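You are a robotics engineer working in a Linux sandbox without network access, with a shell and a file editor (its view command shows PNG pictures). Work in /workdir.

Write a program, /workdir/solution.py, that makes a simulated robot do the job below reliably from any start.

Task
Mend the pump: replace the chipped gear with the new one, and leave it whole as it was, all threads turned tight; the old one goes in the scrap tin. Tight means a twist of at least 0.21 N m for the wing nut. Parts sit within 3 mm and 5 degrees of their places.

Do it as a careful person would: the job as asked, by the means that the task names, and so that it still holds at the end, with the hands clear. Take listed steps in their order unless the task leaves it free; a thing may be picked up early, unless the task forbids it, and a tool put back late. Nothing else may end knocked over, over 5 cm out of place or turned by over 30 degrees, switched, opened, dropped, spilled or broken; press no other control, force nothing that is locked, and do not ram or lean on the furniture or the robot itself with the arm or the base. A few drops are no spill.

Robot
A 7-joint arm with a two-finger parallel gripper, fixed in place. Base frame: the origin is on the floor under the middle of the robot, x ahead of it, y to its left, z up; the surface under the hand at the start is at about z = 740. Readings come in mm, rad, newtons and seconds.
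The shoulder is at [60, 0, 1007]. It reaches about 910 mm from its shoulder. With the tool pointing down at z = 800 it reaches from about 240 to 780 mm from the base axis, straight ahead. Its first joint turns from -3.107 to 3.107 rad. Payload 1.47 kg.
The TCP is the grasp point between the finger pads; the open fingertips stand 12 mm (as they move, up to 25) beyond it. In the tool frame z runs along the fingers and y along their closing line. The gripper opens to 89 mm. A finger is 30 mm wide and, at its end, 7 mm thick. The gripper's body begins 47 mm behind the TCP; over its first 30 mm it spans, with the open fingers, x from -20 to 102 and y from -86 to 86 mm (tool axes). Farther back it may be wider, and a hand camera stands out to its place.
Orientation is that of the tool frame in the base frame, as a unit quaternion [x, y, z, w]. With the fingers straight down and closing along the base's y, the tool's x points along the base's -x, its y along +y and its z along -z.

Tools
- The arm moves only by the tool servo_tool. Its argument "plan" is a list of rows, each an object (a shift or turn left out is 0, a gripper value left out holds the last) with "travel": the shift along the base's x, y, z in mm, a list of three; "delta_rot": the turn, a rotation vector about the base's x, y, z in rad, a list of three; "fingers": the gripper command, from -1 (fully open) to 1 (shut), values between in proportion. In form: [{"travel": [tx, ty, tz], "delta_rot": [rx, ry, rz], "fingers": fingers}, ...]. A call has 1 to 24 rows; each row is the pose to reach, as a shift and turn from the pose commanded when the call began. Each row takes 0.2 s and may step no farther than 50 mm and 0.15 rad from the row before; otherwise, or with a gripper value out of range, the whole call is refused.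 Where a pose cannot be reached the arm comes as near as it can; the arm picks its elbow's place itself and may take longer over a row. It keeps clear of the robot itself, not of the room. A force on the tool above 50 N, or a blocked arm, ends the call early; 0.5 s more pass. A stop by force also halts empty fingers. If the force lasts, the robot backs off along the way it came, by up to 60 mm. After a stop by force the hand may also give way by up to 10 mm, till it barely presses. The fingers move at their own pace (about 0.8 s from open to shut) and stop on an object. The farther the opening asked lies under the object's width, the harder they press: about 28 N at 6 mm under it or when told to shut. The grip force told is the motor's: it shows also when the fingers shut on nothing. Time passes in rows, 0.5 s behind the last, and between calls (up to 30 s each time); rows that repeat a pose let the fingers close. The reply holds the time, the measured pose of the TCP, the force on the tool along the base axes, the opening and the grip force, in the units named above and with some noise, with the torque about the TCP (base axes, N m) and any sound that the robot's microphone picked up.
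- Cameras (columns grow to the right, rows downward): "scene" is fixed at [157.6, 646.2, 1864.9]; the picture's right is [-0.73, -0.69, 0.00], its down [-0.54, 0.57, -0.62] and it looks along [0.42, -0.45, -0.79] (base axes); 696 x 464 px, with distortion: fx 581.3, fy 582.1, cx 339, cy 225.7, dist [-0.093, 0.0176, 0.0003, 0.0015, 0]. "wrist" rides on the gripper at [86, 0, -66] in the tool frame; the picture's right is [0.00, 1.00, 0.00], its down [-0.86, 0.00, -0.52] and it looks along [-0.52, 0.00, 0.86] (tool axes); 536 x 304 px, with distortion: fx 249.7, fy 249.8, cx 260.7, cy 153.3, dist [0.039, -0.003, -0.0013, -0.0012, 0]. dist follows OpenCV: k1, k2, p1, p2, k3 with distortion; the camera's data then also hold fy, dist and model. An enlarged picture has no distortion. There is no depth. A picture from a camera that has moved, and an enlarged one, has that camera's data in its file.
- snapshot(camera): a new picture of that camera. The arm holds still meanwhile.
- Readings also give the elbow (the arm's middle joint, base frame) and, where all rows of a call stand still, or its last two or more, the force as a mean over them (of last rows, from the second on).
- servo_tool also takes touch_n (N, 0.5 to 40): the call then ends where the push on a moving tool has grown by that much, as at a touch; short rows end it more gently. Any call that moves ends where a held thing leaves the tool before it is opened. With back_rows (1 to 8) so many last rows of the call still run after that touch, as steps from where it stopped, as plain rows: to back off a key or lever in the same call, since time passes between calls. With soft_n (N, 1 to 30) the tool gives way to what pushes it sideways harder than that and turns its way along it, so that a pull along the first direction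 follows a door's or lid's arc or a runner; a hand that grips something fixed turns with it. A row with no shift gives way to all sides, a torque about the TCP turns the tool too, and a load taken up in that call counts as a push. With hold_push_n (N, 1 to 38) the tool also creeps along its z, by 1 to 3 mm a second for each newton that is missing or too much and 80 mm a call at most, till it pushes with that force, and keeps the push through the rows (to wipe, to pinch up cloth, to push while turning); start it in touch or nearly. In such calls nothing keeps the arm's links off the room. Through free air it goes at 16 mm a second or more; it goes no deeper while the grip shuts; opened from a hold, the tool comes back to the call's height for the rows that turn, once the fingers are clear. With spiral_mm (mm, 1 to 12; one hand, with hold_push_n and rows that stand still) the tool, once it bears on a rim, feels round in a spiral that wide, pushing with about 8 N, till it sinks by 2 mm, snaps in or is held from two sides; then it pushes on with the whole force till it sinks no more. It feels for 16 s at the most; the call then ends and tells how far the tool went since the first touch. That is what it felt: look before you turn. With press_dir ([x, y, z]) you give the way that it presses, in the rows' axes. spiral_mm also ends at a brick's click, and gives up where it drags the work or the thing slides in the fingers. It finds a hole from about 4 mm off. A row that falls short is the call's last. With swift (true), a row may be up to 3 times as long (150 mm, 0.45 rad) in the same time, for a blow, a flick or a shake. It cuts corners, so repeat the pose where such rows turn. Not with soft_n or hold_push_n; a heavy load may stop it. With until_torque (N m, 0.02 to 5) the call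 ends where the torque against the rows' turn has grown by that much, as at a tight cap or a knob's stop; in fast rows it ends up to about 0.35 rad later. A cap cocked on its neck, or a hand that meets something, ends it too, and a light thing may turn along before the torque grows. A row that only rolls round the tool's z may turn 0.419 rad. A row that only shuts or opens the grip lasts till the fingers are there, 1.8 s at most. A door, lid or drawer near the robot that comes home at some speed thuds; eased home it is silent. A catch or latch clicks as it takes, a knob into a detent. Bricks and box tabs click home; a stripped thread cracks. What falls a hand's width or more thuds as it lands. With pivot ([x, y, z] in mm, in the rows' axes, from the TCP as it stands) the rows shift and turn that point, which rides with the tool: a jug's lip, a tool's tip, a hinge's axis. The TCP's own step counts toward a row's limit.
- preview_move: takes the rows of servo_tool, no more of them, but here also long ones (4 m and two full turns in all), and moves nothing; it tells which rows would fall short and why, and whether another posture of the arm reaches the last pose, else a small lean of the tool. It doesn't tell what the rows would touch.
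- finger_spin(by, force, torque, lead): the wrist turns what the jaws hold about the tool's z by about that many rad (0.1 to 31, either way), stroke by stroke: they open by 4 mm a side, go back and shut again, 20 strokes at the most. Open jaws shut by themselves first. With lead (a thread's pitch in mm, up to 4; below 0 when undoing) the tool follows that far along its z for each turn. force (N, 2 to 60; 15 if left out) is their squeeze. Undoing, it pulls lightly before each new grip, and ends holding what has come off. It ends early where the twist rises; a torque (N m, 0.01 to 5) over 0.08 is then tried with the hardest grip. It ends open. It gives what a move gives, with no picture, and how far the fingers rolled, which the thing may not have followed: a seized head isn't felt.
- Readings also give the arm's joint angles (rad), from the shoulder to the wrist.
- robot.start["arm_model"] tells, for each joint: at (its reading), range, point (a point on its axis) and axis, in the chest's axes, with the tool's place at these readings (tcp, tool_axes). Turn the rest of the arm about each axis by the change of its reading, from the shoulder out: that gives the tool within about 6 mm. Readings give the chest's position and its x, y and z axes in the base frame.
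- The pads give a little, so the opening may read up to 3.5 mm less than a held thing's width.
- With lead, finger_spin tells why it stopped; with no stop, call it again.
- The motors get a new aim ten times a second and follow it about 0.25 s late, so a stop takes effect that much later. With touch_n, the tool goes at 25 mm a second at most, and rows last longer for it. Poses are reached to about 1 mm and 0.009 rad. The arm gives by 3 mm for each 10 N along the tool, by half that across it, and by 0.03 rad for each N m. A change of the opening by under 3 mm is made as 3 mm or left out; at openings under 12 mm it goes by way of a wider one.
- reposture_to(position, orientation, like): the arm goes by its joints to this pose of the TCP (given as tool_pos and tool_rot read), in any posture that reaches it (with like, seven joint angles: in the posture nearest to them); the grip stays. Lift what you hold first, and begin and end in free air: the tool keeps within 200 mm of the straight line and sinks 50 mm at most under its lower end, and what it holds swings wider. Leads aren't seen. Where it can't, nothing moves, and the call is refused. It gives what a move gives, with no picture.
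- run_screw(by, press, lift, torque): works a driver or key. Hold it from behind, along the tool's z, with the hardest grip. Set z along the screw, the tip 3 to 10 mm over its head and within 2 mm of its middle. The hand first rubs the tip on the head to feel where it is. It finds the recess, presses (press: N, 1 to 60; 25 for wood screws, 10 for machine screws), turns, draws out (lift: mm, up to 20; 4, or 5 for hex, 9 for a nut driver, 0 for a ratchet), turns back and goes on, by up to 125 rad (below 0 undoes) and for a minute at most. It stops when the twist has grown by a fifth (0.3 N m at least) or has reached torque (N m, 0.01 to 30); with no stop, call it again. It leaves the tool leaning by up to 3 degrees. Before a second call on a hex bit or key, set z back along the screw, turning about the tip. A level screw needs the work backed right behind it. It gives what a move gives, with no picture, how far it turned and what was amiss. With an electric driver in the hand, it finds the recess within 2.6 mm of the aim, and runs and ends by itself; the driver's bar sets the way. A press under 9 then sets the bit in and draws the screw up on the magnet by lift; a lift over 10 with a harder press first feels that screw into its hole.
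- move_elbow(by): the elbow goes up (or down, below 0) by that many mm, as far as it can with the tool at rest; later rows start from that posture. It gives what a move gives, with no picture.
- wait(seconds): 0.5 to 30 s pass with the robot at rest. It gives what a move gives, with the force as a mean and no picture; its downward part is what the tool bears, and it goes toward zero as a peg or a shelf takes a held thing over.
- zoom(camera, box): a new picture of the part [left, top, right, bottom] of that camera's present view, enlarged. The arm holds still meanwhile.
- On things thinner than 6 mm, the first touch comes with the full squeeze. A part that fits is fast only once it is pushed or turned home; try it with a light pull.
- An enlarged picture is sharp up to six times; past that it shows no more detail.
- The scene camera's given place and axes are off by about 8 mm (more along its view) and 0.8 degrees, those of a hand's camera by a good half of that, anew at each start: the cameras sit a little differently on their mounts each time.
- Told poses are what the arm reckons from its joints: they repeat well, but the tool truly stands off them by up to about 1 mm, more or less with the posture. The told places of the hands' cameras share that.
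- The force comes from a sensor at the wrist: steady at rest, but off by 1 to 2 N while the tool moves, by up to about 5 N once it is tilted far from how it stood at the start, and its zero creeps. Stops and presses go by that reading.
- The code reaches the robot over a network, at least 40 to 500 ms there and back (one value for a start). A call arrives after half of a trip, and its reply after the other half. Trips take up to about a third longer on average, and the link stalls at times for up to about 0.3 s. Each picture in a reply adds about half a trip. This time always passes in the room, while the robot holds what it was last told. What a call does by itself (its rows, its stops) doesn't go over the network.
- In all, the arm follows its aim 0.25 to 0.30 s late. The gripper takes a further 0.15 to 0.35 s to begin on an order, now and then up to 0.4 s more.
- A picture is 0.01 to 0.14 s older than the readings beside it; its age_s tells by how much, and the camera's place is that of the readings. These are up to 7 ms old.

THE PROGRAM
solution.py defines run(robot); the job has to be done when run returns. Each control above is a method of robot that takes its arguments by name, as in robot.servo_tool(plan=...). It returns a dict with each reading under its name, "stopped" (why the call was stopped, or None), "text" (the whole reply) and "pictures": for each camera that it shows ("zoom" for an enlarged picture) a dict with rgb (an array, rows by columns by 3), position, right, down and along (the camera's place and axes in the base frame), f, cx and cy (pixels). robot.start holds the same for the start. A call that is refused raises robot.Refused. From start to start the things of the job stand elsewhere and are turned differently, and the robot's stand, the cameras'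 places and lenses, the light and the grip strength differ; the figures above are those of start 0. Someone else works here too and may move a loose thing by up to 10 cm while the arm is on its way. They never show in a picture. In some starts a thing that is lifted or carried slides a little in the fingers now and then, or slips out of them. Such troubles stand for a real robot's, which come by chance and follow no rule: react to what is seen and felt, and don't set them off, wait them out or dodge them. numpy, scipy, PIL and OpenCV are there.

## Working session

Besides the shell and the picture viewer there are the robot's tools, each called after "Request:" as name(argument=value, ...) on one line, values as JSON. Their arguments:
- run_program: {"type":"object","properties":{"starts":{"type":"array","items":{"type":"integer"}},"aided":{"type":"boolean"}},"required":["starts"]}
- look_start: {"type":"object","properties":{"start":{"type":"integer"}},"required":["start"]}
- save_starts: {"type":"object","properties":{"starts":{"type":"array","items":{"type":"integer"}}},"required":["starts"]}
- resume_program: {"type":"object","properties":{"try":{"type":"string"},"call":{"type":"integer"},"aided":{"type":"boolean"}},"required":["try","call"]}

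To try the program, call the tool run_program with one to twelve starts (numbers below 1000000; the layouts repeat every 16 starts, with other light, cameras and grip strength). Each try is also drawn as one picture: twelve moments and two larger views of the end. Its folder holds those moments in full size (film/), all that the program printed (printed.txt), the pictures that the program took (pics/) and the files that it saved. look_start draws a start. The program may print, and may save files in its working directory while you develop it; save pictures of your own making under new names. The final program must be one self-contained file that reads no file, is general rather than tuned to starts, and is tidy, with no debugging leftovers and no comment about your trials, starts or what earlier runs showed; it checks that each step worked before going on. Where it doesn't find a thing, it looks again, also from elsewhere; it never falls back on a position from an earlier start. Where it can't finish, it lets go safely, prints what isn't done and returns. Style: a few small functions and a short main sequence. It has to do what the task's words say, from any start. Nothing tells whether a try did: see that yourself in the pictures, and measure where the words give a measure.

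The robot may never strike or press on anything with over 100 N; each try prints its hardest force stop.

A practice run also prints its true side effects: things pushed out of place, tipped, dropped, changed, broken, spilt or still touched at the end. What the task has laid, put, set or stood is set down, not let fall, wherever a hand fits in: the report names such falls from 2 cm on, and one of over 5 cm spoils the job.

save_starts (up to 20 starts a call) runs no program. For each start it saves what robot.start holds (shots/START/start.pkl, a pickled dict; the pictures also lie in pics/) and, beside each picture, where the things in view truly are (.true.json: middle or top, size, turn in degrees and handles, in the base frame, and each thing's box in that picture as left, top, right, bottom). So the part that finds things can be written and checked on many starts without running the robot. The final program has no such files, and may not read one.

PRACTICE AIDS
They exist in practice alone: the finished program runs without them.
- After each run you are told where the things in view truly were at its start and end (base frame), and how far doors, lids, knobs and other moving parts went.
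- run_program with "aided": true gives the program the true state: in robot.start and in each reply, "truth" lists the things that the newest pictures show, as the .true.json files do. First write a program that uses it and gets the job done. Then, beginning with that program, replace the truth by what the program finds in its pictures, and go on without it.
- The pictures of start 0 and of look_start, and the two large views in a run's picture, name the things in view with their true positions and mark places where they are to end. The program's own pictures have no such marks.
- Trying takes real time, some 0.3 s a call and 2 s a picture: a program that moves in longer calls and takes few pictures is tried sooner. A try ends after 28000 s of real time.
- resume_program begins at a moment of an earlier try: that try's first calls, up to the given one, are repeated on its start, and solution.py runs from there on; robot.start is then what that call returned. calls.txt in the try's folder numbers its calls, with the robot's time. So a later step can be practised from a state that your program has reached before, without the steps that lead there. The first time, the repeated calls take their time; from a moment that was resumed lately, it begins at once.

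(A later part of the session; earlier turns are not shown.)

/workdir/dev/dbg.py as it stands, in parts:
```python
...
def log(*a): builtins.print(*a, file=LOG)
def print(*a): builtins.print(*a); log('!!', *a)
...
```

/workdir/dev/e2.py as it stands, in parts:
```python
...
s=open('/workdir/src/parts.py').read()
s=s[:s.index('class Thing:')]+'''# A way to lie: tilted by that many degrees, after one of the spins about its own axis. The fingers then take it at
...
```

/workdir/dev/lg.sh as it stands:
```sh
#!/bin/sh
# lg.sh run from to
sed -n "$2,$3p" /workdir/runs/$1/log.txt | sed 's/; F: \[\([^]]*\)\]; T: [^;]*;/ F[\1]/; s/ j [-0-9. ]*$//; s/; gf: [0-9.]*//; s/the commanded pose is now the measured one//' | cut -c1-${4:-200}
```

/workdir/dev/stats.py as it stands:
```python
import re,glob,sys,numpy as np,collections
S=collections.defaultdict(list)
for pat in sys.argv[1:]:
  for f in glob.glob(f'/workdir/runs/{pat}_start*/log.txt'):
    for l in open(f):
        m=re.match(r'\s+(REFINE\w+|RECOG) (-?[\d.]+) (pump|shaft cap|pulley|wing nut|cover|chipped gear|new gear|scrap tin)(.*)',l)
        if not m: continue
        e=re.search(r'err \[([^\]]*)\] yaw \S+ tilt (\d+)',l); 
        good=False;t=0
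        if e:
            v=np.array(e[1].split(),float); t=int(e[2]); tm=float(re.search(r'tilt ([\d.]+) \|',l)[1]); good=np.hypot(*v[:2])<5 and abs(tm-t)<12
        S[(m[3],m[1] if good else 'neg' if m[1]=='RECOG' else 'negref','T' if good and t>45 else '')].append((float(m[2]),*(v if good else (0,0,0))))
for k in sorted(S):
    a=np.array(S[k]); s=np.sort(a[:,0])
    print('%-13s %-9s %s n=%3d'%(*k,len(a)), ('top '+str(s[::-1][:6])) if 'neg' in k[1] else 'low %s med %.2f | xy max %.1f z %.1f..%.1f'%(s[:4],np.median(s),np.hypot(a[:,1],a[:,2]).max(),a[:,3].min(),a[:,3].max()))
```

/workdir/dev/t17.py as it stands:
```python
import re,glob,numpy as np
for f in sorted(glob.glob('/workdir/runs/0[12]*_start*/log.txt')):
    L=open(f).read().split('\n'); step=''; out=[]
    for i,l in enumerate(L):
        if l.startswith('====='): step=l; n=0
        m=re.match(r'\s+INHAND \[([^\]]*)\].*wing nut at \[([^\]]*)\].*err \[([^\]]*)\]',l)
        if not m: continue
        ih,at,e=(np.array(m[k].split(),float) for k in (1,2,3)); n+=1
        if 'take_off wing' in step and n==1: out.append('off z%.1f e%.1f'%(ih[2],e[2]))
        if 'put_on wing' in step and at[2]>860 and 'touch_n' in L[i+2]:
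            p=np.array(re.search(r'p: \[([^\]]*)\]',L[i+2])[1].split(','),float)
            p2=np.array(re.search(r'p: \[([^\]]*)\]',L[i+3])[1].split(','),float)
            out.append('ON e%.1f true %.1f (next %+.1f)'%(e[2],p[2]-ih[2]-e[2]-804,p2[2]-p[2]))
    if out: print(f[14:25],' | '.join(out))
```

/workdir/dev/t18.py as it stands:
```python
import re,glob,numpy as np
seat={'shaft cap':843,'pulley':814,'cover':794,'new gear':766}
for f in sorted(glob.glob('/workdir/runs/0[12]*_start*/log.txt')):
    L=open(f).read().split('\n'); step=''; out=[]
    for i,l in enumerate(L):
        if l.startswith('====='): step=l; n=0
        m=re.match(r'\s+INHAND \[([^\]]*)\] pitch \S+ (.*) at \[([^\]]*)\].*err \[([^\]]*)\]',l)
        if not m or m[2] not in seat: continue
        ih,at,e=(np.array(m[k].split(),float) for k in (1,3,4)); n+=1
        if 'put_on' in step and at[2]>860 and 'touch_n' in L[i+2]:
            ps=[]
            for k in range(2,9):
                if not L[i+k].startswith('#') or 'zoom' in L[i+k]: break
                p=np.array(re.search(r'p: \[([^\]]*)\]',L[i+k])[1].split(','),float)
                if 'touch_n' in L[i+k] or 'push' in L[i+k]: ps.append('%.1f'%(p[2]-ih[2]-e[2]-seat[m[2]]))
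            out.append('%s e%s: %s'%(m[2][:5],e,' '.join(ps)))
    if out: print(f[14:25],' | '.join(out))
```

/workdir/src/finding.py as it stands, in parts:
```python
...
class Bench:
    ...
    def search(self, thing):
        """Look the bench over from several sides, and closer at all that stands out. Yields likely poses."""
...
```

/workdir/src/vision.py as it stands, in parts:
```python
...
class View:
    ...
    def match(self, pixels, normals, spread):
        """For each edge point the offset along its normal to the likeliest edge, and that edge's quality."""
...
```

View /workdir/runs/022_start87/film.png

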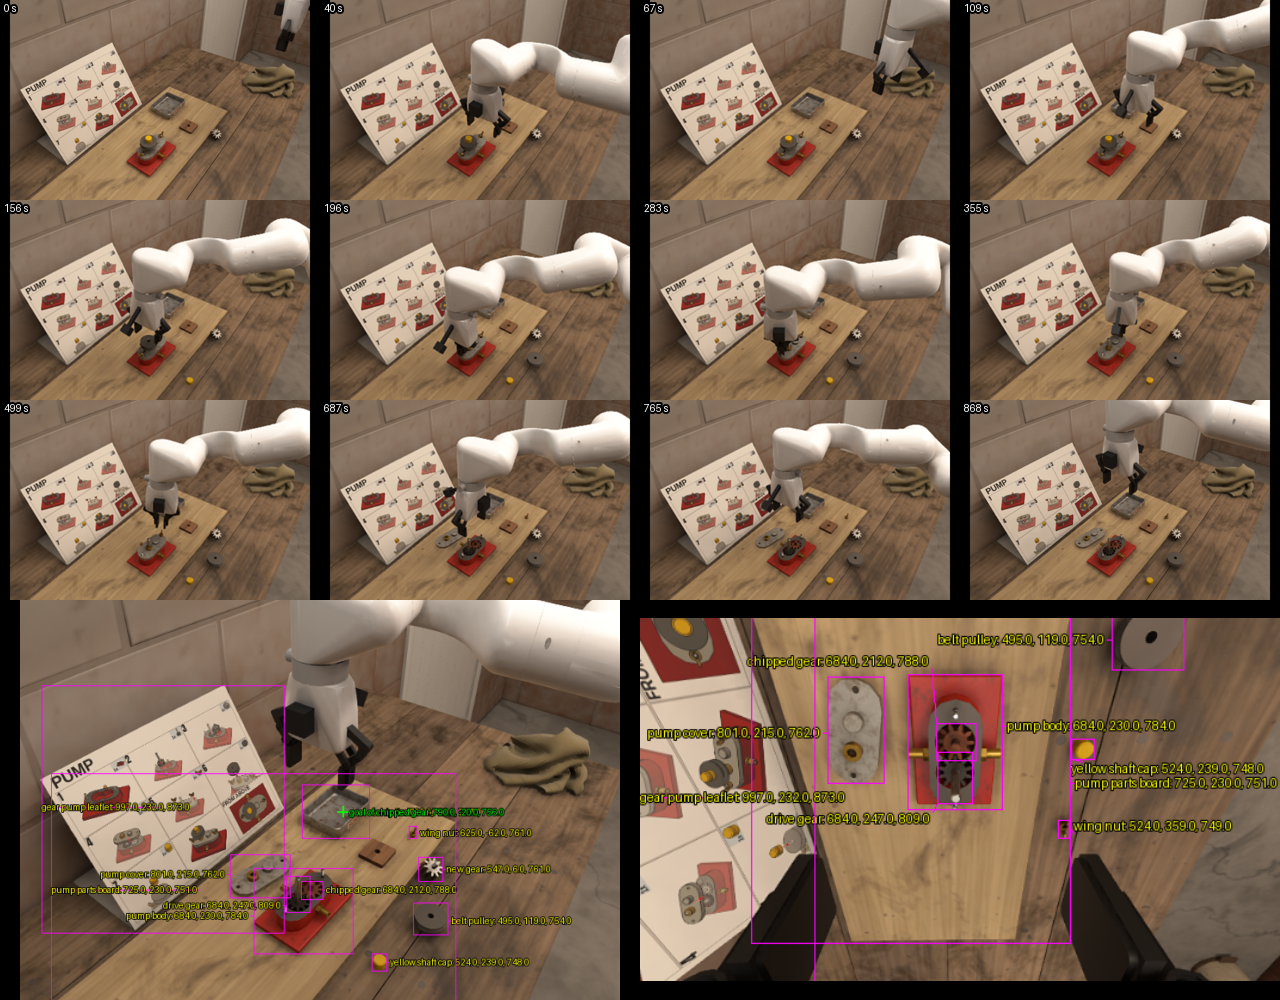

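```bash
cd /workdir; n=$(grep -n 'missed the wings' runs/022_start93/log.txt | head -1 | cut -d: -f1); grep -n '=====\|^!!' runs/022_start93/log.txt; dev/lg.sh 022_start93 $((n-22)) $((n+60)) 200 | grep -v 'RECOG 0.[01]\|zoom'
```

```text
2:===== calibrate
36:===== survey
74:===== take_off shaft cap
103:===== take_off pulley
130:===== take_off wing nut
211:===== take_off wing nut
243:!! Setback: the fingers missed the wings.
277:!! Setback: the fingers missed the wings.
367:===== take_off cover
393:===== scrap chipped gear
431:===== put_on new gear
472:===== put_on cover
505:===== put_on wing nut
579:===== put_on wing nut
651:===== put_on pulley
684:===== put_on shaft cap
726:===== free_hand
729:!! The pump is mended.
#145   307.1; p: [735.4, 77.6, 877.5] F[-0.2, 0.2, -0.1] gap: 19.2 yaw -270 lean 0
    OFF 2.0 [0.5 0.2 1.9]
    REFINE2f 0.61 wing nut at [735.   77.7 812.5] yaw 90.2 tilt 0.0 | err [ 0.  -0.3 -0.5] yaw -90.0 tilt 0
#147   308.7; p: [736.1, 77.8, 868.7] F[0.3, 0.3, 0.7] gap: 19.2 yaw -270 lean 0
    OFF 3.3 [1.1 0.1 3.1]
#148  {'touch_n': 5} 311.6; p: [734.6, 77.6, 839.2] F[0.1, 0.1, 0.4] gap: 19.2 yaw -270 lean 0
    OFF 2.4 [-0.4 -0.1 -2.4]
#149   313.2; p: [735.1, 77.9, 839.9] F[1.2, 0.3, 2.0] gap: 3.2 yaw -270 lean 0
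    OFF 1.7 [ 0.1  0.2 -1.7]
#150   315.6; p: [734.9, 78.1, 840.4] F[2.4, 1.1, 2.0] gap: 3.2 yaw -95 lean 1
#151   316.6; p: [734.7, 77.7, 840.7] F[2.9, 0.6, 2.2] gap: 3.2 yaw -73 lean 1
#152   321.2; p: [734.8, 77.7, 840.2] F[3.3, 0.4, 0.5] gap: 3.2 yaw 106 lean 0
#153   323.6; p: [734.7, 77.5, 840.6] F[0.2, 0.3, 2.9] gap: 3.2 yaw -434 lean 0
#154   328.1; p: [734.7, 78.0, 839.9] F[1.9, 1.5, 0.2] gap: 3.2 yaw 106 lean 0
    OFF 1.8 [-0.3  0.3 -1.7]
#155   330.7; p: [734.8, 77.2, 840.2] F[2.2, -0.9, 2.5] gap: 3.2 yaw -433 lean 0
#156   335.5; p: [734.6, 77.9, 839.8] F[2.4, 1.2, 1.0] gap: 3.2 yaw -253 lean 0
    OFF 1.9 [-0.4  0.2 -1.8]
#157   337.9; p: [734.8, 77.3, 840.4] F[0.5, 0.4, 3.2] gap: 3.2 yaw -434 lean 0
#158   342.6; p: [736.7, 78.7, 847.8] F[0.3, -0.3, 10.1] gap: 0.0 yaw 106 lean 1
    OFF 6.3 [1.7 1.  6. ]
!! Setback: the fingers missed the wings.
#159   345.2; p: [734.3, 77.5, 879.7] F[0.0, -0.2, 0.5] gap: 16.0 yaw -253 lean 0
    OFF 2.3 [-0.7 -0.2 -2.1]
#160   350.9; p: [734.3, 122.7, 902.3] F[0.5, -0.1, 0.2] gap: 16.0 yaw -75 lean 0
    OFF 2.8 [-0.6 -0.6 -2.7]
#161   353.6; p: [734.0, 129.2, 904.8] F[0.0, -0.1, 0.8] gap: 88.7 yaw -51 lean 0
    OFF 2.1 [-0.8 -0.  -2. ]
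    REFINE1f 0.53 pump at [734.4 129.4 783.5] yaw 89.8 tilt 0.0 | err [-0.6 -0.6 -0.5] yaw -90.0 tilt 0
    PUMP pump at [734.4 129.4 783.5] yaw 89.8 tilt 0.0 | err [-0.6 -0.6 -0.5] yaw -90.0 tilt 0 [-1.9 -1.1 -9.9] gear 0.0
#163   359.5; p: [733.9, 94.2, 941.5] F[-0.3, -0.2, 0.5] gap: 88.3 yaw 125 lean 0
    OFF 3.0 [-0.4  0.  -3. ]
#164   362.7; p: [733.7, 77.2, 960.0] F[0.0, -0.2, 0.6] gap: 88.7 yaw -321 lean 0
    OFF 2.6 [-0.6 -0.2 -2.5]
    REFINE1f 0.53 wing nut at [735.2  77.7 812.5] yaw 80.3 tilt 0.0 | err [ 0.2 -0.3 -2.5] yaw -100.0 tilt 0
#166   366.7; p: [735.1, 77.5, 908.6] F[0.3, -0.2, 0.6] gap: 19.2 yaw -280 lean 0
    OFF 2.0 [-0.1 -0.2 -2. ]
#167   368.5; p: [735.8, 78.7, 873.6] F[0.0, -0.1, 0.5] gap: 19.2 yaw -280 lean 0
    OFF 2.3 [ 0.6  1.  -2. ]
    REFINE2f 0.53 wing nut at [734.8  78.7 812.5] yaw 80.2 tilt 0.0 | err [-0.2  0.7 -2.5] yaw -100.0 tilt 0
#169   370.8; p: [735.4, 78.7, 863.4] F[0.1, -0.3, 0.3] gap: 19.2 yaw -280 lean 0
    OFF 2.3 [ 0.6 -0.  -2.2]
#170  {'touch_n': 5} 372.8; p: [734.8, 79.1, 839.8] F[0.0, 0.2, 0.5] gap: 19.2 yaw -280 lean 0
    OFF 1.8 [-0.   0.4 -1.8]
#171   375.2; p: [735.0, 78.9, 840.1] F[1.8, -1.6, 2.3] gap: 3.2 yaw -280 lean 0
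    OFF 1.5 [ 0.2  0.2 -1.5]
#172   377.6; p: [734.3, 76.8, 840.4] F[-3.4, -3.8, 5.2] gap: 3.2 yaw -115 lean 0
    OFF 2.3 [-0.5 -1.9 -1.2]
#173   378.8; p: [734.8, 76.8, 840.8] F[0.9, -3.4, 3.2] gap: 3.2 yaw -74 lean 0
    OFF 2.1 [-0.  -1.9 -0.8]
#174   384.3; p: [734.4, 79.8, 838.0] F[-1.0, 1.6, 0.3] gap: 12.7 yaw -253 lean 0
    OFF 3.8 [-0.4  1.1 -3.6]
!! Setback: the fingers missed the wings.
#175   386.9; p: [733.8, 79.5, 877.0] F[0.1, 0.0, 1.0] gap: 28.3 yaw -253 lean 0
#176   391.4; p: [734.4, 129.2, 907.6] F[0.1, -0.4, 0.3] gap: 88.7 yaw -309 lean 0
    REFINE1f 0.54 pump at [734.5 128.6 783.5] yaw 90.0 tilt 0.0 | err [-0.5 -1.4 -0.5] yaw -90.0 tilt 0
    PUMP pump at [734.5 128.6 783.5] yaw 90.0 tilt 0.0 | err [-0.5 -1.4 -0.5] yaw -90.0 tilt 0 [-1.9 -1.1 -9.9] gear 0.0
#178   395.3; p: [734.1, 76.0, 964.6] F[-0.2, -0.1, 0.6] gap: 88.7 yaw -219 lean 0
    OFF 2.2 [-0.3 -0.6  2.1]
    REFINE1f 0.30 wing nut at [734.3  77.1 812.5] yaw 95.7 tilt 0.0 | err [-0.7 -0.9 -2.5] yaw -55.0 tilt 0
    RECOG 0.58 wing nut [734.  77. 804.] [(0.58, 0), (0.57, 0), (0.32, 44), (0.28, 87)] 1.0s wing nut at [735.5  76.1 816.6] yaw 125.4 tilt 0.0 | err [ 0.5 -1.9  1.6] yaw -55.0 tilt 0
    REFINE1 0.26 wing nut at [736.5  75.4 828.5] yaw 128.9 tilt 175.0 | err [ 1.5 -2.6 13.5] yaw -55.0 tilt 0
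#180   399.8; p: [735.7, 75.8, 913.9] F[0.1, -0.2, 0.3] gap: 19.6 yaw -235 lean 0
#181   401.6; p: [736.2, 75.1, 880.9] F[0.1, -0.5, 0.4] gap: 19.6 yaw -235 lean 0
    OFF 3.2 [ 0.7 -1.   3. ]
    REFINE2 0.57 wing nut at [734.8  76.6 815.1] yaw 125.0 tilt 0.0 | err [-0.2 -1.4  0.1] yaw -55.0 tilt 0
    RECOG 0.59 wing nut [735.  76. 808.] [(0.59, 0), (0.59, 0), (0.42, 178), (0.37, 0)] 1.0s wing nut at [734.8  76.7 815. ] yaw 125.0 tilt 0.0 | err [-0.2 -1.3  0. ] yaw -55.0 tilt 0
    REFINE1 0.23 wing nut at [734.6  78.  821.5] yaw -51.2 tilt 177.2 | err [-0.4 -0.   6.5] yaw -55.0 tilt 0
#183   405.1; p: [734.8, 77.3, 865.1] F[-0.2, 0.0, 0.4] gap: 19.6 yaw -235 lean 0
#184  {'touch_n': 5} 407.1; p: [734.4, 77.6, 840.3] F[-0.2, 0.0, 0.7] gap: 19.6 yaw -235 lean 0
    OFF 2.3 [-0.4  1.  -2.1]
#185   408.7; p: [734.5, 77.7, 840.5] F[0.6, 0.4, 0.6] gap: 3.2 yaw -235 lean 0
    OFF 2.2 [-0.3  1.1 -1.9]
#186   411.1; p: [734.6, 77.8, 841.1] F[0.6, 0.3, 0.5] gap: 3.2 yaw -73 lean 0
    OFF 1.7 [-0.2  1.2 -1.3]
#187   415.8; p: [734.5, 77.4, 840.9] F[2.6, 0.4, 0.4] gap: 3.2 yaw -254 lean 0
```

```bash
cd /workdir; dev/lg.sh 022_start87 400 443 200 | grep -v 'zoom\|OFF'; grep -h -A40 'slipped' runs/0{20,21,22}_start*/log.txt | grep -v RECOG | grep 'slipped\|REFINE1 ' | awk '/slipped/{print; n=0} /REFINE1 /{if(n++<1)print}' | cut -c1-160
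```

```text
    INHAND [ 0.5  0.  24.1] pitch 0.0 cover at [683.4 230.9 895.2] yaw 89.4 tilt 0.2 | err [-36.6   0.9  69.2] yaw -105.0 tilt 126
    SPOT [434. -82. 747.] 0.0s
#289   636.3; p: [678.0, 222.0, 907.9] F[0.7, 0.4, 0.1] gap: 0.0; stopped in row 1: the held thing left the tool;  yaw -90 lean 0
!! Setback: the cover slipped out of the fingers.
#290   638.4; p: [677.8, 222.7, 949.0] F[0.9, 0.4, 0.4] gap: 16.0 yaw -90 lean 0
#291   641.6; p: [684.0, 230.1, 906.7] F[0.6, 0.5, -0.1] gap: 88.8 yaw -52 lean 0
    REFINE1f 0.48 pump at [683.5 230.  783.4] yaw 89.5 tilt 0.0 | err [-0.5  0.  -0.6] yaw -91.0 tilt 0
    PUMP pump at [683.5 230.  783.4] yaw 89.5 tilt 0.0 | err [-0.5  0.  -0.6] yaw -91.0 tilt 0 [-0.   3.5 -2.2] gear 17.6
#293   644.8; p: [608.1, 219.4, 1007.6] F[0.7, 0.5, -0.2] gap: 88.8 yaw 3 lean 0
    RECOG 0.26 cover [683. 230. 793.] [(0.26, 0), (0.2, 0), (0.16, 11), (0.15, 0)] 0.8s 
    RECOG 0.26 cover [683. 200. 793.] [(0.26, 0), (0.24, 0), (0.19, 10), (0.18, 10)] 0.7s 
    RECOG 0.15 cover [684. 248. 841.] [(0.15, 6), (0.12, 5), (0.12, 4), (0.09, 0)] 0.6s 
    RECOG 0.00 cover [683. 190. 761.] [(0.23, 0), (0.18, 0), (0.12, 0), (0.0, 0)] 0.7s 
    RECOG 0.26 cover [684. 260. 793.] [(0.26, 0), (0.23, 0), (0.12, 5), (0.11, 12)] 1.1s cover at [683.2 229.9 793. ] yaw 89.5 tilt 0.0 | err [-117.8   14.9   31. ] yaw -102.0 tilt 0
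    RECOG 0.16 cover [684. 270. 761.] [(0.66, 0), (0.16, 6), (0.0, 0), (0.0, 0)] 0.4s 
    RECOG 0.18 cover [550. 226. 747.] [(0.18, 0), (0.11, 0), (0.03, 0), (0.03, 0)] 1.1s 
    RECOG 0.48 cover [806. 232. 747.] [(0.48, 0), (0.48, 0), (0.46, 0), (0.46, 0)] 0.9s cover at [800.9 215.6 759.7] yaw 78.5 tilt 0.0 | err [-0.1  0.6 -2.3] yaw -102.0 tilt 0
#303   661.2; p: [728.4, 194.3, 910.1] F[0.9, 0.4, 0.1] gap: 88.8 yaw -142 lean 0
    REFINE1 0.55 cover at [800.7 215.2 760.8] yaw 78.4 tilt 0.0 | err [-0.3  0.2 -1.2] yaw -102.0 tilt 0
    RECOG 0.55 cover [801. 216. 750.] [(0.55, 0), (0.55, 0), (0.44, 0), (0.19, 9)] 0.6s cover at [800.7 215.2 760.8] yaw 78.4 tilt 0.0 | err [-0.3  0.2 -1.2] yaw -102.0 tilt 0
!! Setback: the hand can't get there with the cover.
#305   664.3; p: [719.3, 191.7, 949.0] F[0.8, 0.5, -0.5] gap: 88.8 yaw -142 lean 0
#306   669.6; p: [683.8, 230.2, 906.8] F[0.8, 0.6, 0.3] gap: 88.8 yaw -309 lean 0
    REFINE1f 0.53 pump at [684.  229.2 783.4] yaw 89.6 tilt 0.0 | err [-0.  -0.8 -0.6] yaw -91.0 tilt 0
    PUMP pump at [684.  229.2 783.4] yaw 89.6 tilt 0.0 | err [-0.  -0.8 -0.6] yaw -91.0 tilt 0 [-0.   3.5 -2.2] gear -18.0
#308   675.9; p: [714.0, 205.3, 908.8] F[0.6, 0.5, -0.1] gap: 88.8 yaw -486 lean 0
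#309   679.2; p: [728.6, 194.7, 910.8] F[0.7, 0.7, 0.1] gap: 88.8 yaw -39 lean 0
    REFINE1 0.48 cover at [800.5 215.3 761. ] yaw 78.3 tilt 0.0 | err [-0.5  0.3 -1. ] yaw -102.0 tilt 0
    RECOG 0.48 cover [801. 215. 751.] [(0.48, 0), (0.48, 0), (0.44, 0), (0.44, 0)] 0.9s cover at [800.5 215.3 761. ] yaw 78.3 tilt 0.0 | err [-0.5  0.3 -1. ] yaw -102.0 tilt 0
!! Setback: the hand can't get there with the cover.
!! Setback: the pulley slipped out of the fingers.
    REFINE1 0.55 pulley at [453.3 196.  740.4] yaw 0.5 tilt 0.0 | err [  0.3  -0.  -13.6] yaw -46.0 tilt 180
!! Setback: the wing nut slipped out of the fingers.
!! Setback: the wing nut slipped out of the fingers.
    REFINE1 0.56 wing nut at [486.5 140.8 760.8] yaw -154.8 tilt 178.5 | err [ 0.5 -0.2 -0.2] yaw 82.0 tilt 180
!! Setback: the wing nut slipped out of the fingers.
!! Setback: the wing nut slipped out of the fingers.
    REFINE1 0.68 wing nut at [589.2 162.2 761.6] yaw 6.4 tilt 0.0 | err [0.2 0.2 0.6] yaw -174.0 tilt 0
!! Setback: the wing nut slipped out of the fingers.
    REFINE1 0.64 wing nut at [502.7 -17.8 762.5] yaw 95.2 tilt 0.0 | err [-0.3 -0.8  1.5] yaw 95.0 tilt 0
!! Setback: the wing nut slipped out of the fingers.
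    REFINE1 0.59 wing nut at [505.2 118.5 761.9] yaw 89.0 tilt 0.0 | err [ 1.2 -0.5  0.9] yaw -90.0 tilt 0
!! Setback: the pulley slipped out of the fingers.
    REFINE1 0.39 pulley at [394.9 172.9 757.2] yaw -92.9 tilt 35.2 | err [ 0.9 -0.1  0.2] yaw -88.0 tilt 36
!! Setback: the wing nut slipped out of the fingers.
    REFINE1 0.67 wing nut at [504.2 169.  748.1] yaw 102.1 tilt 0.0 | err [ 0.2 -0.  -0.9] yaw -78.0 tilt 0
!! Setback: the cover slipped out of the fingers.
    REFINE1 0.69 cover at [594.   88.6 767.2] yaw 117.9 tilt 6.1 | err [ 0.  -0.4 -1.8] yaw -62.0 tilt 6
!! Setback: the wing nut slipped out of the fingers.
!! Setback: the cover slipped out of the fingers.
    REFINE1 0.55 cover at [800.7 215.2 760.8] yaw 78.4 tilt 0.0 | err [-0.3  0.2 -1.2] yaw -102.0 tilt 0
!! Setback: the pulley slipped out of the fingers.
    REFINE1 0.58 pulley at [455.8 241.2 753.8] yaw -0.3 tilt 0.0 | err [ 0.8  0.2 -0.2] yaw -82.0 tilt 0
!! Setback: the cover slipped out of the fingers.
    REFINE1 0.66 cover at [349.7 -48.3 748.5] yaw 134.3 tilt 0.0 | err [-0.3  0.7 -1.5] yaw -46.0 tilt 0
!! Setback: the wing nut slipped out of the fingers.
    REFINE1 0.64 wing nut at [431.4 111.8 749. ] yaw 90.9 tilt 0.0 | err [ 0.4 -0.2  0. ] yaw -89.0 tilt 0
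```

```bash
cd /workdir; export PYTHONDONTWRITEBYTECODE=1; python dev/t18.py | grep '^02[12]' | sed 's/ e\[[^]]*\]//g'; python dev/t17.py | grep '^022'; grep -c 'OFF [3-9]' runs/022*/log.txt; python dev/stats.py 021 022
```

```text
021_start72 new g: 5.8 -0.1 | cover: 0.6 | pulle: -0.1 | shaft: 0.7 -0.4 -0.5 -0.4
021_start73 new g: -0.3 -0.4 | cover: 0.3 | pulle: 0.5 | shaft: 6.8 -0.8 -0.8 -0.7
021_start80 new g: -0.2 -0.4 | cover: 0.6 | pulle: 17.0 0.2 | shaft: 0.9 -0.3 -0.4 -0.4
021_start81 new g: 18.5 18.3 12.4 5.9 5.9 5.9 6.3 | cover: 0.1 | pulle: 0.7 | shaft: 7.3 0.0 0.0 0.0
021_start82 new g: 5.5 -0.4 | cover: 58.4 58.5 -1.1 -1.3 | pulle: 0.1 | shaft: 6.2 -0.6 -0.7 -0.7
021_start83 new g: 0.3 0.2 | cover: 0.0 | pulle: -0.4 | shaft: 0.7 -0.4 -0.4 -0.4
021_start84 new g: -0.1 | cover: 8.1 8.1 -2.4 -2.4 | pulle: -0.3 | shaft: 7.2 1.3 0.0 -0.2
021_start85 new g: -0.1 -0.1 | cover: 0.1 | pulle: 0.1 | shaft: 0.8 -0.6 -0.6 -0.6
022_start86 new g: -0.3 | cover: 0.0 | pulle: 0.0 | shaft: 7.9 1.2
022_start88 cover: -0.2 | pulle: 0.4 | shaft: 7.2 -0.3 -0.4 -0.3
022_start89 new g: -0.1 | cover: 0.3 | pulle: 0.3 | shaft: 7.3 7.2 -0.6
022_start90 new g: 0.9 | cover: 0.0 | pulle: 0.0 | shaft: 7.9 7.8 0.0
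022_start91 new g: 0.1 | cover: 0.5 | pulle: 0.0 | shaft: 7.1 0.9 -0.2 -0.3
022_start92 cover: 20.7 7.2 -1.8 -1.8 | pulle: -0.4 | shaft: 7.8 0.5 0.5 0.5
022_start93 new g: 6.4 5.5 0.0 -0.2 | cover: 0.3 | pulle: 1.1 | shaft: 8.0 0.6 0.6 0.5
022_start94 new g: 0.0 -0.1 | cover: -0.4 | pulle: 0.3 | shaft: 6.9 -0.2 -0.2 -0.3
022_start95 cover: 1.0 | pulle: 0.6 | shaft: 8.1 7.7 0.0
022_start96 new g: 0.0 | cover: -0.3 | pulle: -0.2 | shaft: 6.5 0.6 -0.4 -0.4
022_start97 new g: 18.4 18.4 -0.6 -0.6 | cover: -0.4 | pulle: 0.3
022_start86 off z35.3 e-0.8 | off z35.0 e0.4 | ON e-1.0 true 10.2 (next -1.2) | ON e-0.7 true 10.9 (next -0.1)
022_start87 off z36.7 e-0.8 | off z37.0 e-0.8
022_start88 off z36.8 e-0.8 | off z35.0 e-0.2 | ON e-0.3 true 5.8 (next +1.3) | ON e-0.4 true 5.7 (next -0.3)
022_start89 off z34.6 e0.2 | off z35.8 e-0.4 | ON e-1.3 true 6.4 (next -0.3) | ON e-0.3 true 6.0 (next -0.3)
022_start90 off z37.3 e-0.5 | off z36.3 e-0.6 | ON e-0.8 true 10.5 (next -4.8) | ON e-1.2 true 11.0 (next -0.2)
022_start91 off z36.2 e-0.7 | off z34.8 e-0.2 | ON e-0.5 true 6.4 (next +0.2) | ON e-0.1 true 6.0 (next -0.4)
022_start92 off z35.8 e-1.5 | off z34.6 e-1.7 | ON e-1.2 true 5.9 (next -1.6) | ON e-1.2 true 5.8 (next -0.4)
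022_start93 off z36.5 e-1.0 | off z34.5 e-0.5 | ON e-0.6 true 9.9 (next -0.1) | ON e-0.5 true 6.6 (next -0.4)
022_start94 off z36.1 e-1.2 | off z36.3 e-1.4 | ON e-1.5 true 6.4 (next +0.3) | ON e0.1 true 11.9 (next -0.1)
022_start95 off z36.2 e-1.2 | off z35.9 e-0.0 | ON e-1.4 true 6.6 (next -0.1) | ON e-0.7 true 10.8 (next -4.1)
022_start96 off z37.1 e-0.8 | off z36.7 e-1.2 | ON e-0.7 true 11.4 (next -0.1) | ON e0.2 true 6.0 (next -0.2)
022_start97 off z36.2 e-0.9 | off z35.7 e-0.2 | ON e0.4 true 6.0 (next -0.9) | ON e0.9 true 5.1 (next -0.4)
runs/022_start86/log.txt:14
runs/022_start87/log.txt:2
runs/022_start88/log.txt:2
runs/022_start89/log.txt:9
runs/022_start90/log.txt:6
runs/022_start91/log.txt:7
runs/022_start92/log.txt:7
runs/022_start93/log.txt:19
runs/022_start94/log.txt:13
runs/022_start95/log.txt:4
runs/022_start96/log.txt:6
runs/022_start97/log.txt:3
chipped gear  RECOG      n= 36 low [0.38 0.41 0.42 0.42] med 0.46 | xy max 3.6 z -1.9..4.9
chipped gear  REFINE1    n=  1 low [0.56] med 0.56 | xy max 1.9 z 1.1..1.1
chipped gear  REFINE1f   n= 37 low [0.34 0.35 0.38 0.39] med 0.45 | xy max 1.9 z -1.5..4.6
chipped gear  REFINE2    n=  3 low [0.39 0.42 0.45] med 0.42 | xy max 2.4 z -3.2..1.7
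chipped gear  REFINE2f   n= 16 low [0.35 0.37 0.38 0.4 ] med 0.44 | xy max 2.6 z -1.5..-0.4
chipped gear  neg        n=  4 top [0.1 0.  0.  0. ]
cover         RECOG      n= 40 low [0.48 0.48 0.49 0.49] med 0.55 | xy max 1.5 z -3.8..-0.7
cover         REFINE1    n= 23 low [0.48 0.49 0.49 0.5 ] med 0.55 | xy max 0.9 z -2.5..-1.0
cover         REFINE1f   n= 57 low [0.4 0.5 0.5 0.5] med 0.55 | xy max 2.0 z -1.5..2.1
cover         REFINE2    n=  9 low [0.47 0.48 0.53 0.54] med 0.54 | xy max 1.0 z -1.8..-1.0
cover         REFINE2f   n= 36 low [0.4  0.41 0.45 0.46] med 0.52 | xy max 2.3 z -1.5..0.1
cover         neg        n=  8 top [0.52 0.26 0.26 0.26 0.18 0.16]
cover         negref     n=  2 top [0.06 0.02]
new gear      RECOG      n= 81 low [0.38 0.42 0.42 0.45] med 0.57 | xy max 2.5 z -2.6..2.7
new gear      REFINE1    n= 39 low [0.49 0.51 0.51 0.52] med 0.58 | xy max 1.7 z -2.1..1.3
new gear      REFINE1f   n= 20 low [0.38 0.46 0.48 0.51] med 0.68 | xy max 2.8 z -1.5..5.9
new gear      REFINE2    n= 20 low [0.5  0.51 0.52 0.53] med 0.56 | xy max 1.8 z -1.6..1.2
new gear      neg        n=102 top [0.46 0.29 0.25 0.24 0.24 0.24]
new gear      negref     n=  1 top [0.04]
pulley        RECOG      n= 21 low [0.33 0.34 0.38 0.39] med 0.46 | xy max 3.0 z -5.0..0.5
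pulley        REFINE1    n=  2 low [0.39 0.58] med 0.48 | xy max 0.9 z -0.2..0.2
pulley        REFINE1f   n= 58 low [0.47 0.5  0.51 0.51] med 0.61 | xy max 2.0 z -1.5..1.9
pulley        REFINE2    n=  2 low [0.38 0.54] med 0.46 | xy max 0.2 z -0.8..-0.4
pulley        REFINE2f   n= 39 low [0.38 0.38 0.38 0.41] med 0.50 | xy max 2.1 z -1.5..1.9
pulley        negref     n=  2 top [0.48 0.44]
pump          RECOG      n= 42 low [0.34 0.39 0.4  0.4 ] med 0.44 | xy max 5.0 z -6.5..5.6
pump          REFINE1    n= 13 low [0.34 0.44 0.44 0.45] med 0.47 | xy max 4.5 z -5.1..5.6
pump          REFINE1f   n=386 low [0.43 0.43 0.43 0.43] med 0.51 | xy max 2.3 z -1.5..-0.1
pump          neg        n= 89 top [0.49 0.48 0.47 0.46 0.46 0.45]
pump          negref     n=  7 top [0.52 0.49 0.48 0.48 0.47 0.46]
scrap tin     RECOG      n= 28 low [0.35 0.36 0.37 0.38] med 0.46 | xy max 4.7 z -5.2..1.1
scrap tin     REFINE1    n= 58 low [0.52 0.52 0.53 0.54] med 0.60 | xy max 2.1 z -2.6..-0.1
scrap tin     neg        n= 56 top [0.49 0.45 0.34 0.32 0.31 0.31]
scrap tin     negref     n=  1 top [0.19]
shaft cap     REFINE1f   n= 58 low [0.81 0.81 0.82 0.82] med 0.86 | xy max 2.0 z -2.2..1.7
shaft cap     REFINE2f   n= 39 low [0.58 0.58 0.59 0.59] med 0.65 | xy max 1.8 z -2.2..1.7
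wing nut      RECOG      n= 33 low [0.45 0.45 0.54 0.55] med 0.62 | xy max 4.9 z -5.4..1.6
wing nut      REFINE1    n= 10 low [0.59 0.6  0.61 0.62] med 0.64 | xy max 1.3 z -1.2..1.5
wing nut      REFINE1f   n=121 low [0.26 0.3  0.53 0.57] med 0.65 | xy max 2.2 z -2.5..2.5
wing nut      REFINE2    n= 11 low [0.56 0.57 0.58 0.61] med 0.62 | xy max 1.5 z -0.9..2.1
wing nut      REFINE2f   n= 79 low [0.52 0.53 0.55 0.56] med 0.62 | xy max 3.1 z -2.5..1.3
wing nut      neg        n= 28 top [0.55 0.3  0.29 0.27 0.26 0.26]
wing nut      negref     n= 31 top [0.27 0.26 0.26 0.23 0.23 0.23]
```

```bash
cd /workdir; export PYTHONDONTWRITEBYTECODE=1; cat > dev/t20.py <<'E'
import re,glob,sys,numpy as np
X={'shaft cap':[18],'pulley':[18],'cover':[0],'new gear':[-18],'wing nut':[52,-52]}
num=lambda s:np.array(s.replace(',',' ').split(),float)
for run in sys.argv[1:]:
  R=[]
  for f in sorted(glob.glob(f'/workdir/runs/{run}_start*/log.txt')):
    L=[l for l in open(f).read().split('\n') if 'OFF' not in l and 'zoom' not in l]; step=''
    for i,l in enumerate(L):
        if l.startswith('====='): step=l
        m=re.match(r'\s+PUMP pump at \[([^\]]*)\] yaw (\S+).*err \[([^\]]*)\]',l)
        if m: P,yaw,pe=num(m[1]),np.radians(float(m[2])),num(m[3])
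        m=re.match(r'\s+INHAND \[([^\]]*)\] pitch \S+ (.*) at \[([^\]]*)\].*err \[([^\]]*)\]',l)
        if not m or 'put_on' not in step or 'touch_n' not in L[i+2] or num(m[3])[2]<860: continue
        at,e=num(m[3]),num(m[4]); p=lambda k:num(re.search(r'p: \[([^\]]*)\]',L[i+k])[1])
        seat=min([P[:2]+x*np.array([np.cos(yaw),np.sin(yaw)]) for x in X[m[2]]],key=lambda s:np.linalg.norm(s-at[:2]))
        off=(at-p(-1))[:2]-seat
        R.append((m[2],*(p(1)[:2]+off),*(p(2)[:2]+off),*(pe-e)[:2]))
  for n in [*X,None]:
    a=np.array([r[1:] for r in R if n in(None,r[0])]); t=a[:,2:4]+a[:,4:]
    print(run,'%-10s'%n,len(a),'above mean',a[:,:2].mean(0).round(2),'sd',a[:,:2].std(0).round(2),'| stop',a[:,2:4].mean(0).round(2),a[:,2:4].std(0).round(2),'| seen',a[:,4:].mean(0).round(2),a[:,4:].std(0).round(2),'| total rms %.2f'%np.sqrt((t**2).sum(1).mean()))
E
python dev/t20.py 020 021 022
```

```text
020 shaft cap  7 above mean [ 0.16 -0.03] sd [0.35 0.26] | stop [ 0.41 -0.3 ] [0.28 0.13] | seen [-0.73  0.44] [0.62 0.55] | total rms 0.94
020 pulley     7 above mean [-0.05  0.07] sd [0.23 0.37] | stop [ 0.27 -0.17] [0.32 0.32] | seen [-0.67  0.01] [0.62 0.36] | total rms 0.78
020 cover      8 above mean [0.09 0.  ] sd [0.28 0.24] | stop [ 0.3  -0.25] [0.17 0.19] | seen [-0.6  0.6] [0.51 0.63] | total rms 0.92
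020 new gear   8 above mean [0.07 0.01] sd [0.31 0.36] | stop [0.2 0.3] [0.27 0.22] | seen [-0.06 -0.29] [0.41 0.39] | total rms 0.53
020 wing nut   16 above mean [-0.01 -0.1 ] sd [0.39 0.44] | stop [0.4  0.14] [0.43 0.42] | seen [-0.55 -0.15] [0.61 0.71] | total rms 0.71
020 None       46 above mean [ 0.04 -0.03] sd [0.34 0.37] | stop [ 0.33 -0.01] [0.34 0.38] | seen [-0.52  0.07] [0.61 0.67] | total rms 0.78
021 shaft cap  8 above mean [-0.02 -0.02] sd [0.55 0.29] | stop [ 0.29 -0.11] [0.22 0.27] | seen [-0.54  0.44] [0.64 0.34] | total rms 0.82
021 pulley     8 above mean [ 0.06 -0.07] sd [0.34 0.37] | stop [ 0.27 -0.04] [0.4  0.28] | seen [-0.31 -0.02] [0.62 0.54] | total rms 0.75
021 cover      8 above mean [0.1  0.01] sd [0.23 0.41] | stop [ 0.29 -0.05] [0.33 0.44] | seen [0.   0.45] [0.35 0.53] | total rms 0.94
021 new gear   9 above mean [0.01 0.04] sd [0.65 0.42] | stop [0.18 0.01] [0.29 0.22] | seen [0.16 0.3 ] [0.45 0.45] | total rms 0.90
021 wing nut   16 above mean [0.04 0.08] sd [0.29 0.45] | stop [0.2  0.39] [0.37 0.46] | seen [-0.11 -0.41] [0.72 0.83] | total rms 0.93
021 None       49 above mean [0.04 0.02] sd [0.43 0.41] | stop [0.24 0.1 ] [0.34 0.42] | seen [-0.14  0.06] [0.64 0.71] | total rms 0.88
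022 shaft cap  11 above mean [0.06 0.07] sd [0.26 0.36] | stop [ 0.36 -0.05] [0.32 0.32] | seen [-0.17  0.7 ] [0.68 0.47] | total rms 1.17
022 pulley     11 above mean [-0.03  0.01] sd [0.56 0.29] | stop [ 0.22 -0.27] [0.26 0.25] | seen [-0.07  0.35] [0.77 0.52] | total rms 0.90
022 cover      11 above mean [-0.05 -0.23] sd [0.42 0.36] | stop [ 0.32 -0.28] [0.18 0.44] | seen [-0.26  0.51] [0.54 0.55] | total rms 0.81
022 new gear   11 above mean [ 0.15 -0.17] sd [0.31 0.25] | stop [0.08 0.18] [0.3  0.33] | seen [ 0.15 -0.16] [0.53 0.45] | total rms 0.74
022 wing nut   22 above mean [ 0.13 -0.01] sd [0.37 0.37] | stop [ 0.26 -0.07] [0.27 0.45] | seen [ 0.02 -0.2 ] [0.79 0.93] | total rms 1.11
022 None       66 above mean [ 0.06 -0.06] sd [0.4  0.35] | stop [ 0.25 -0.1 ] [0.28 0.41] | seen [-0.05  0.17] [0.7  0.77] | total rms 0.99
```

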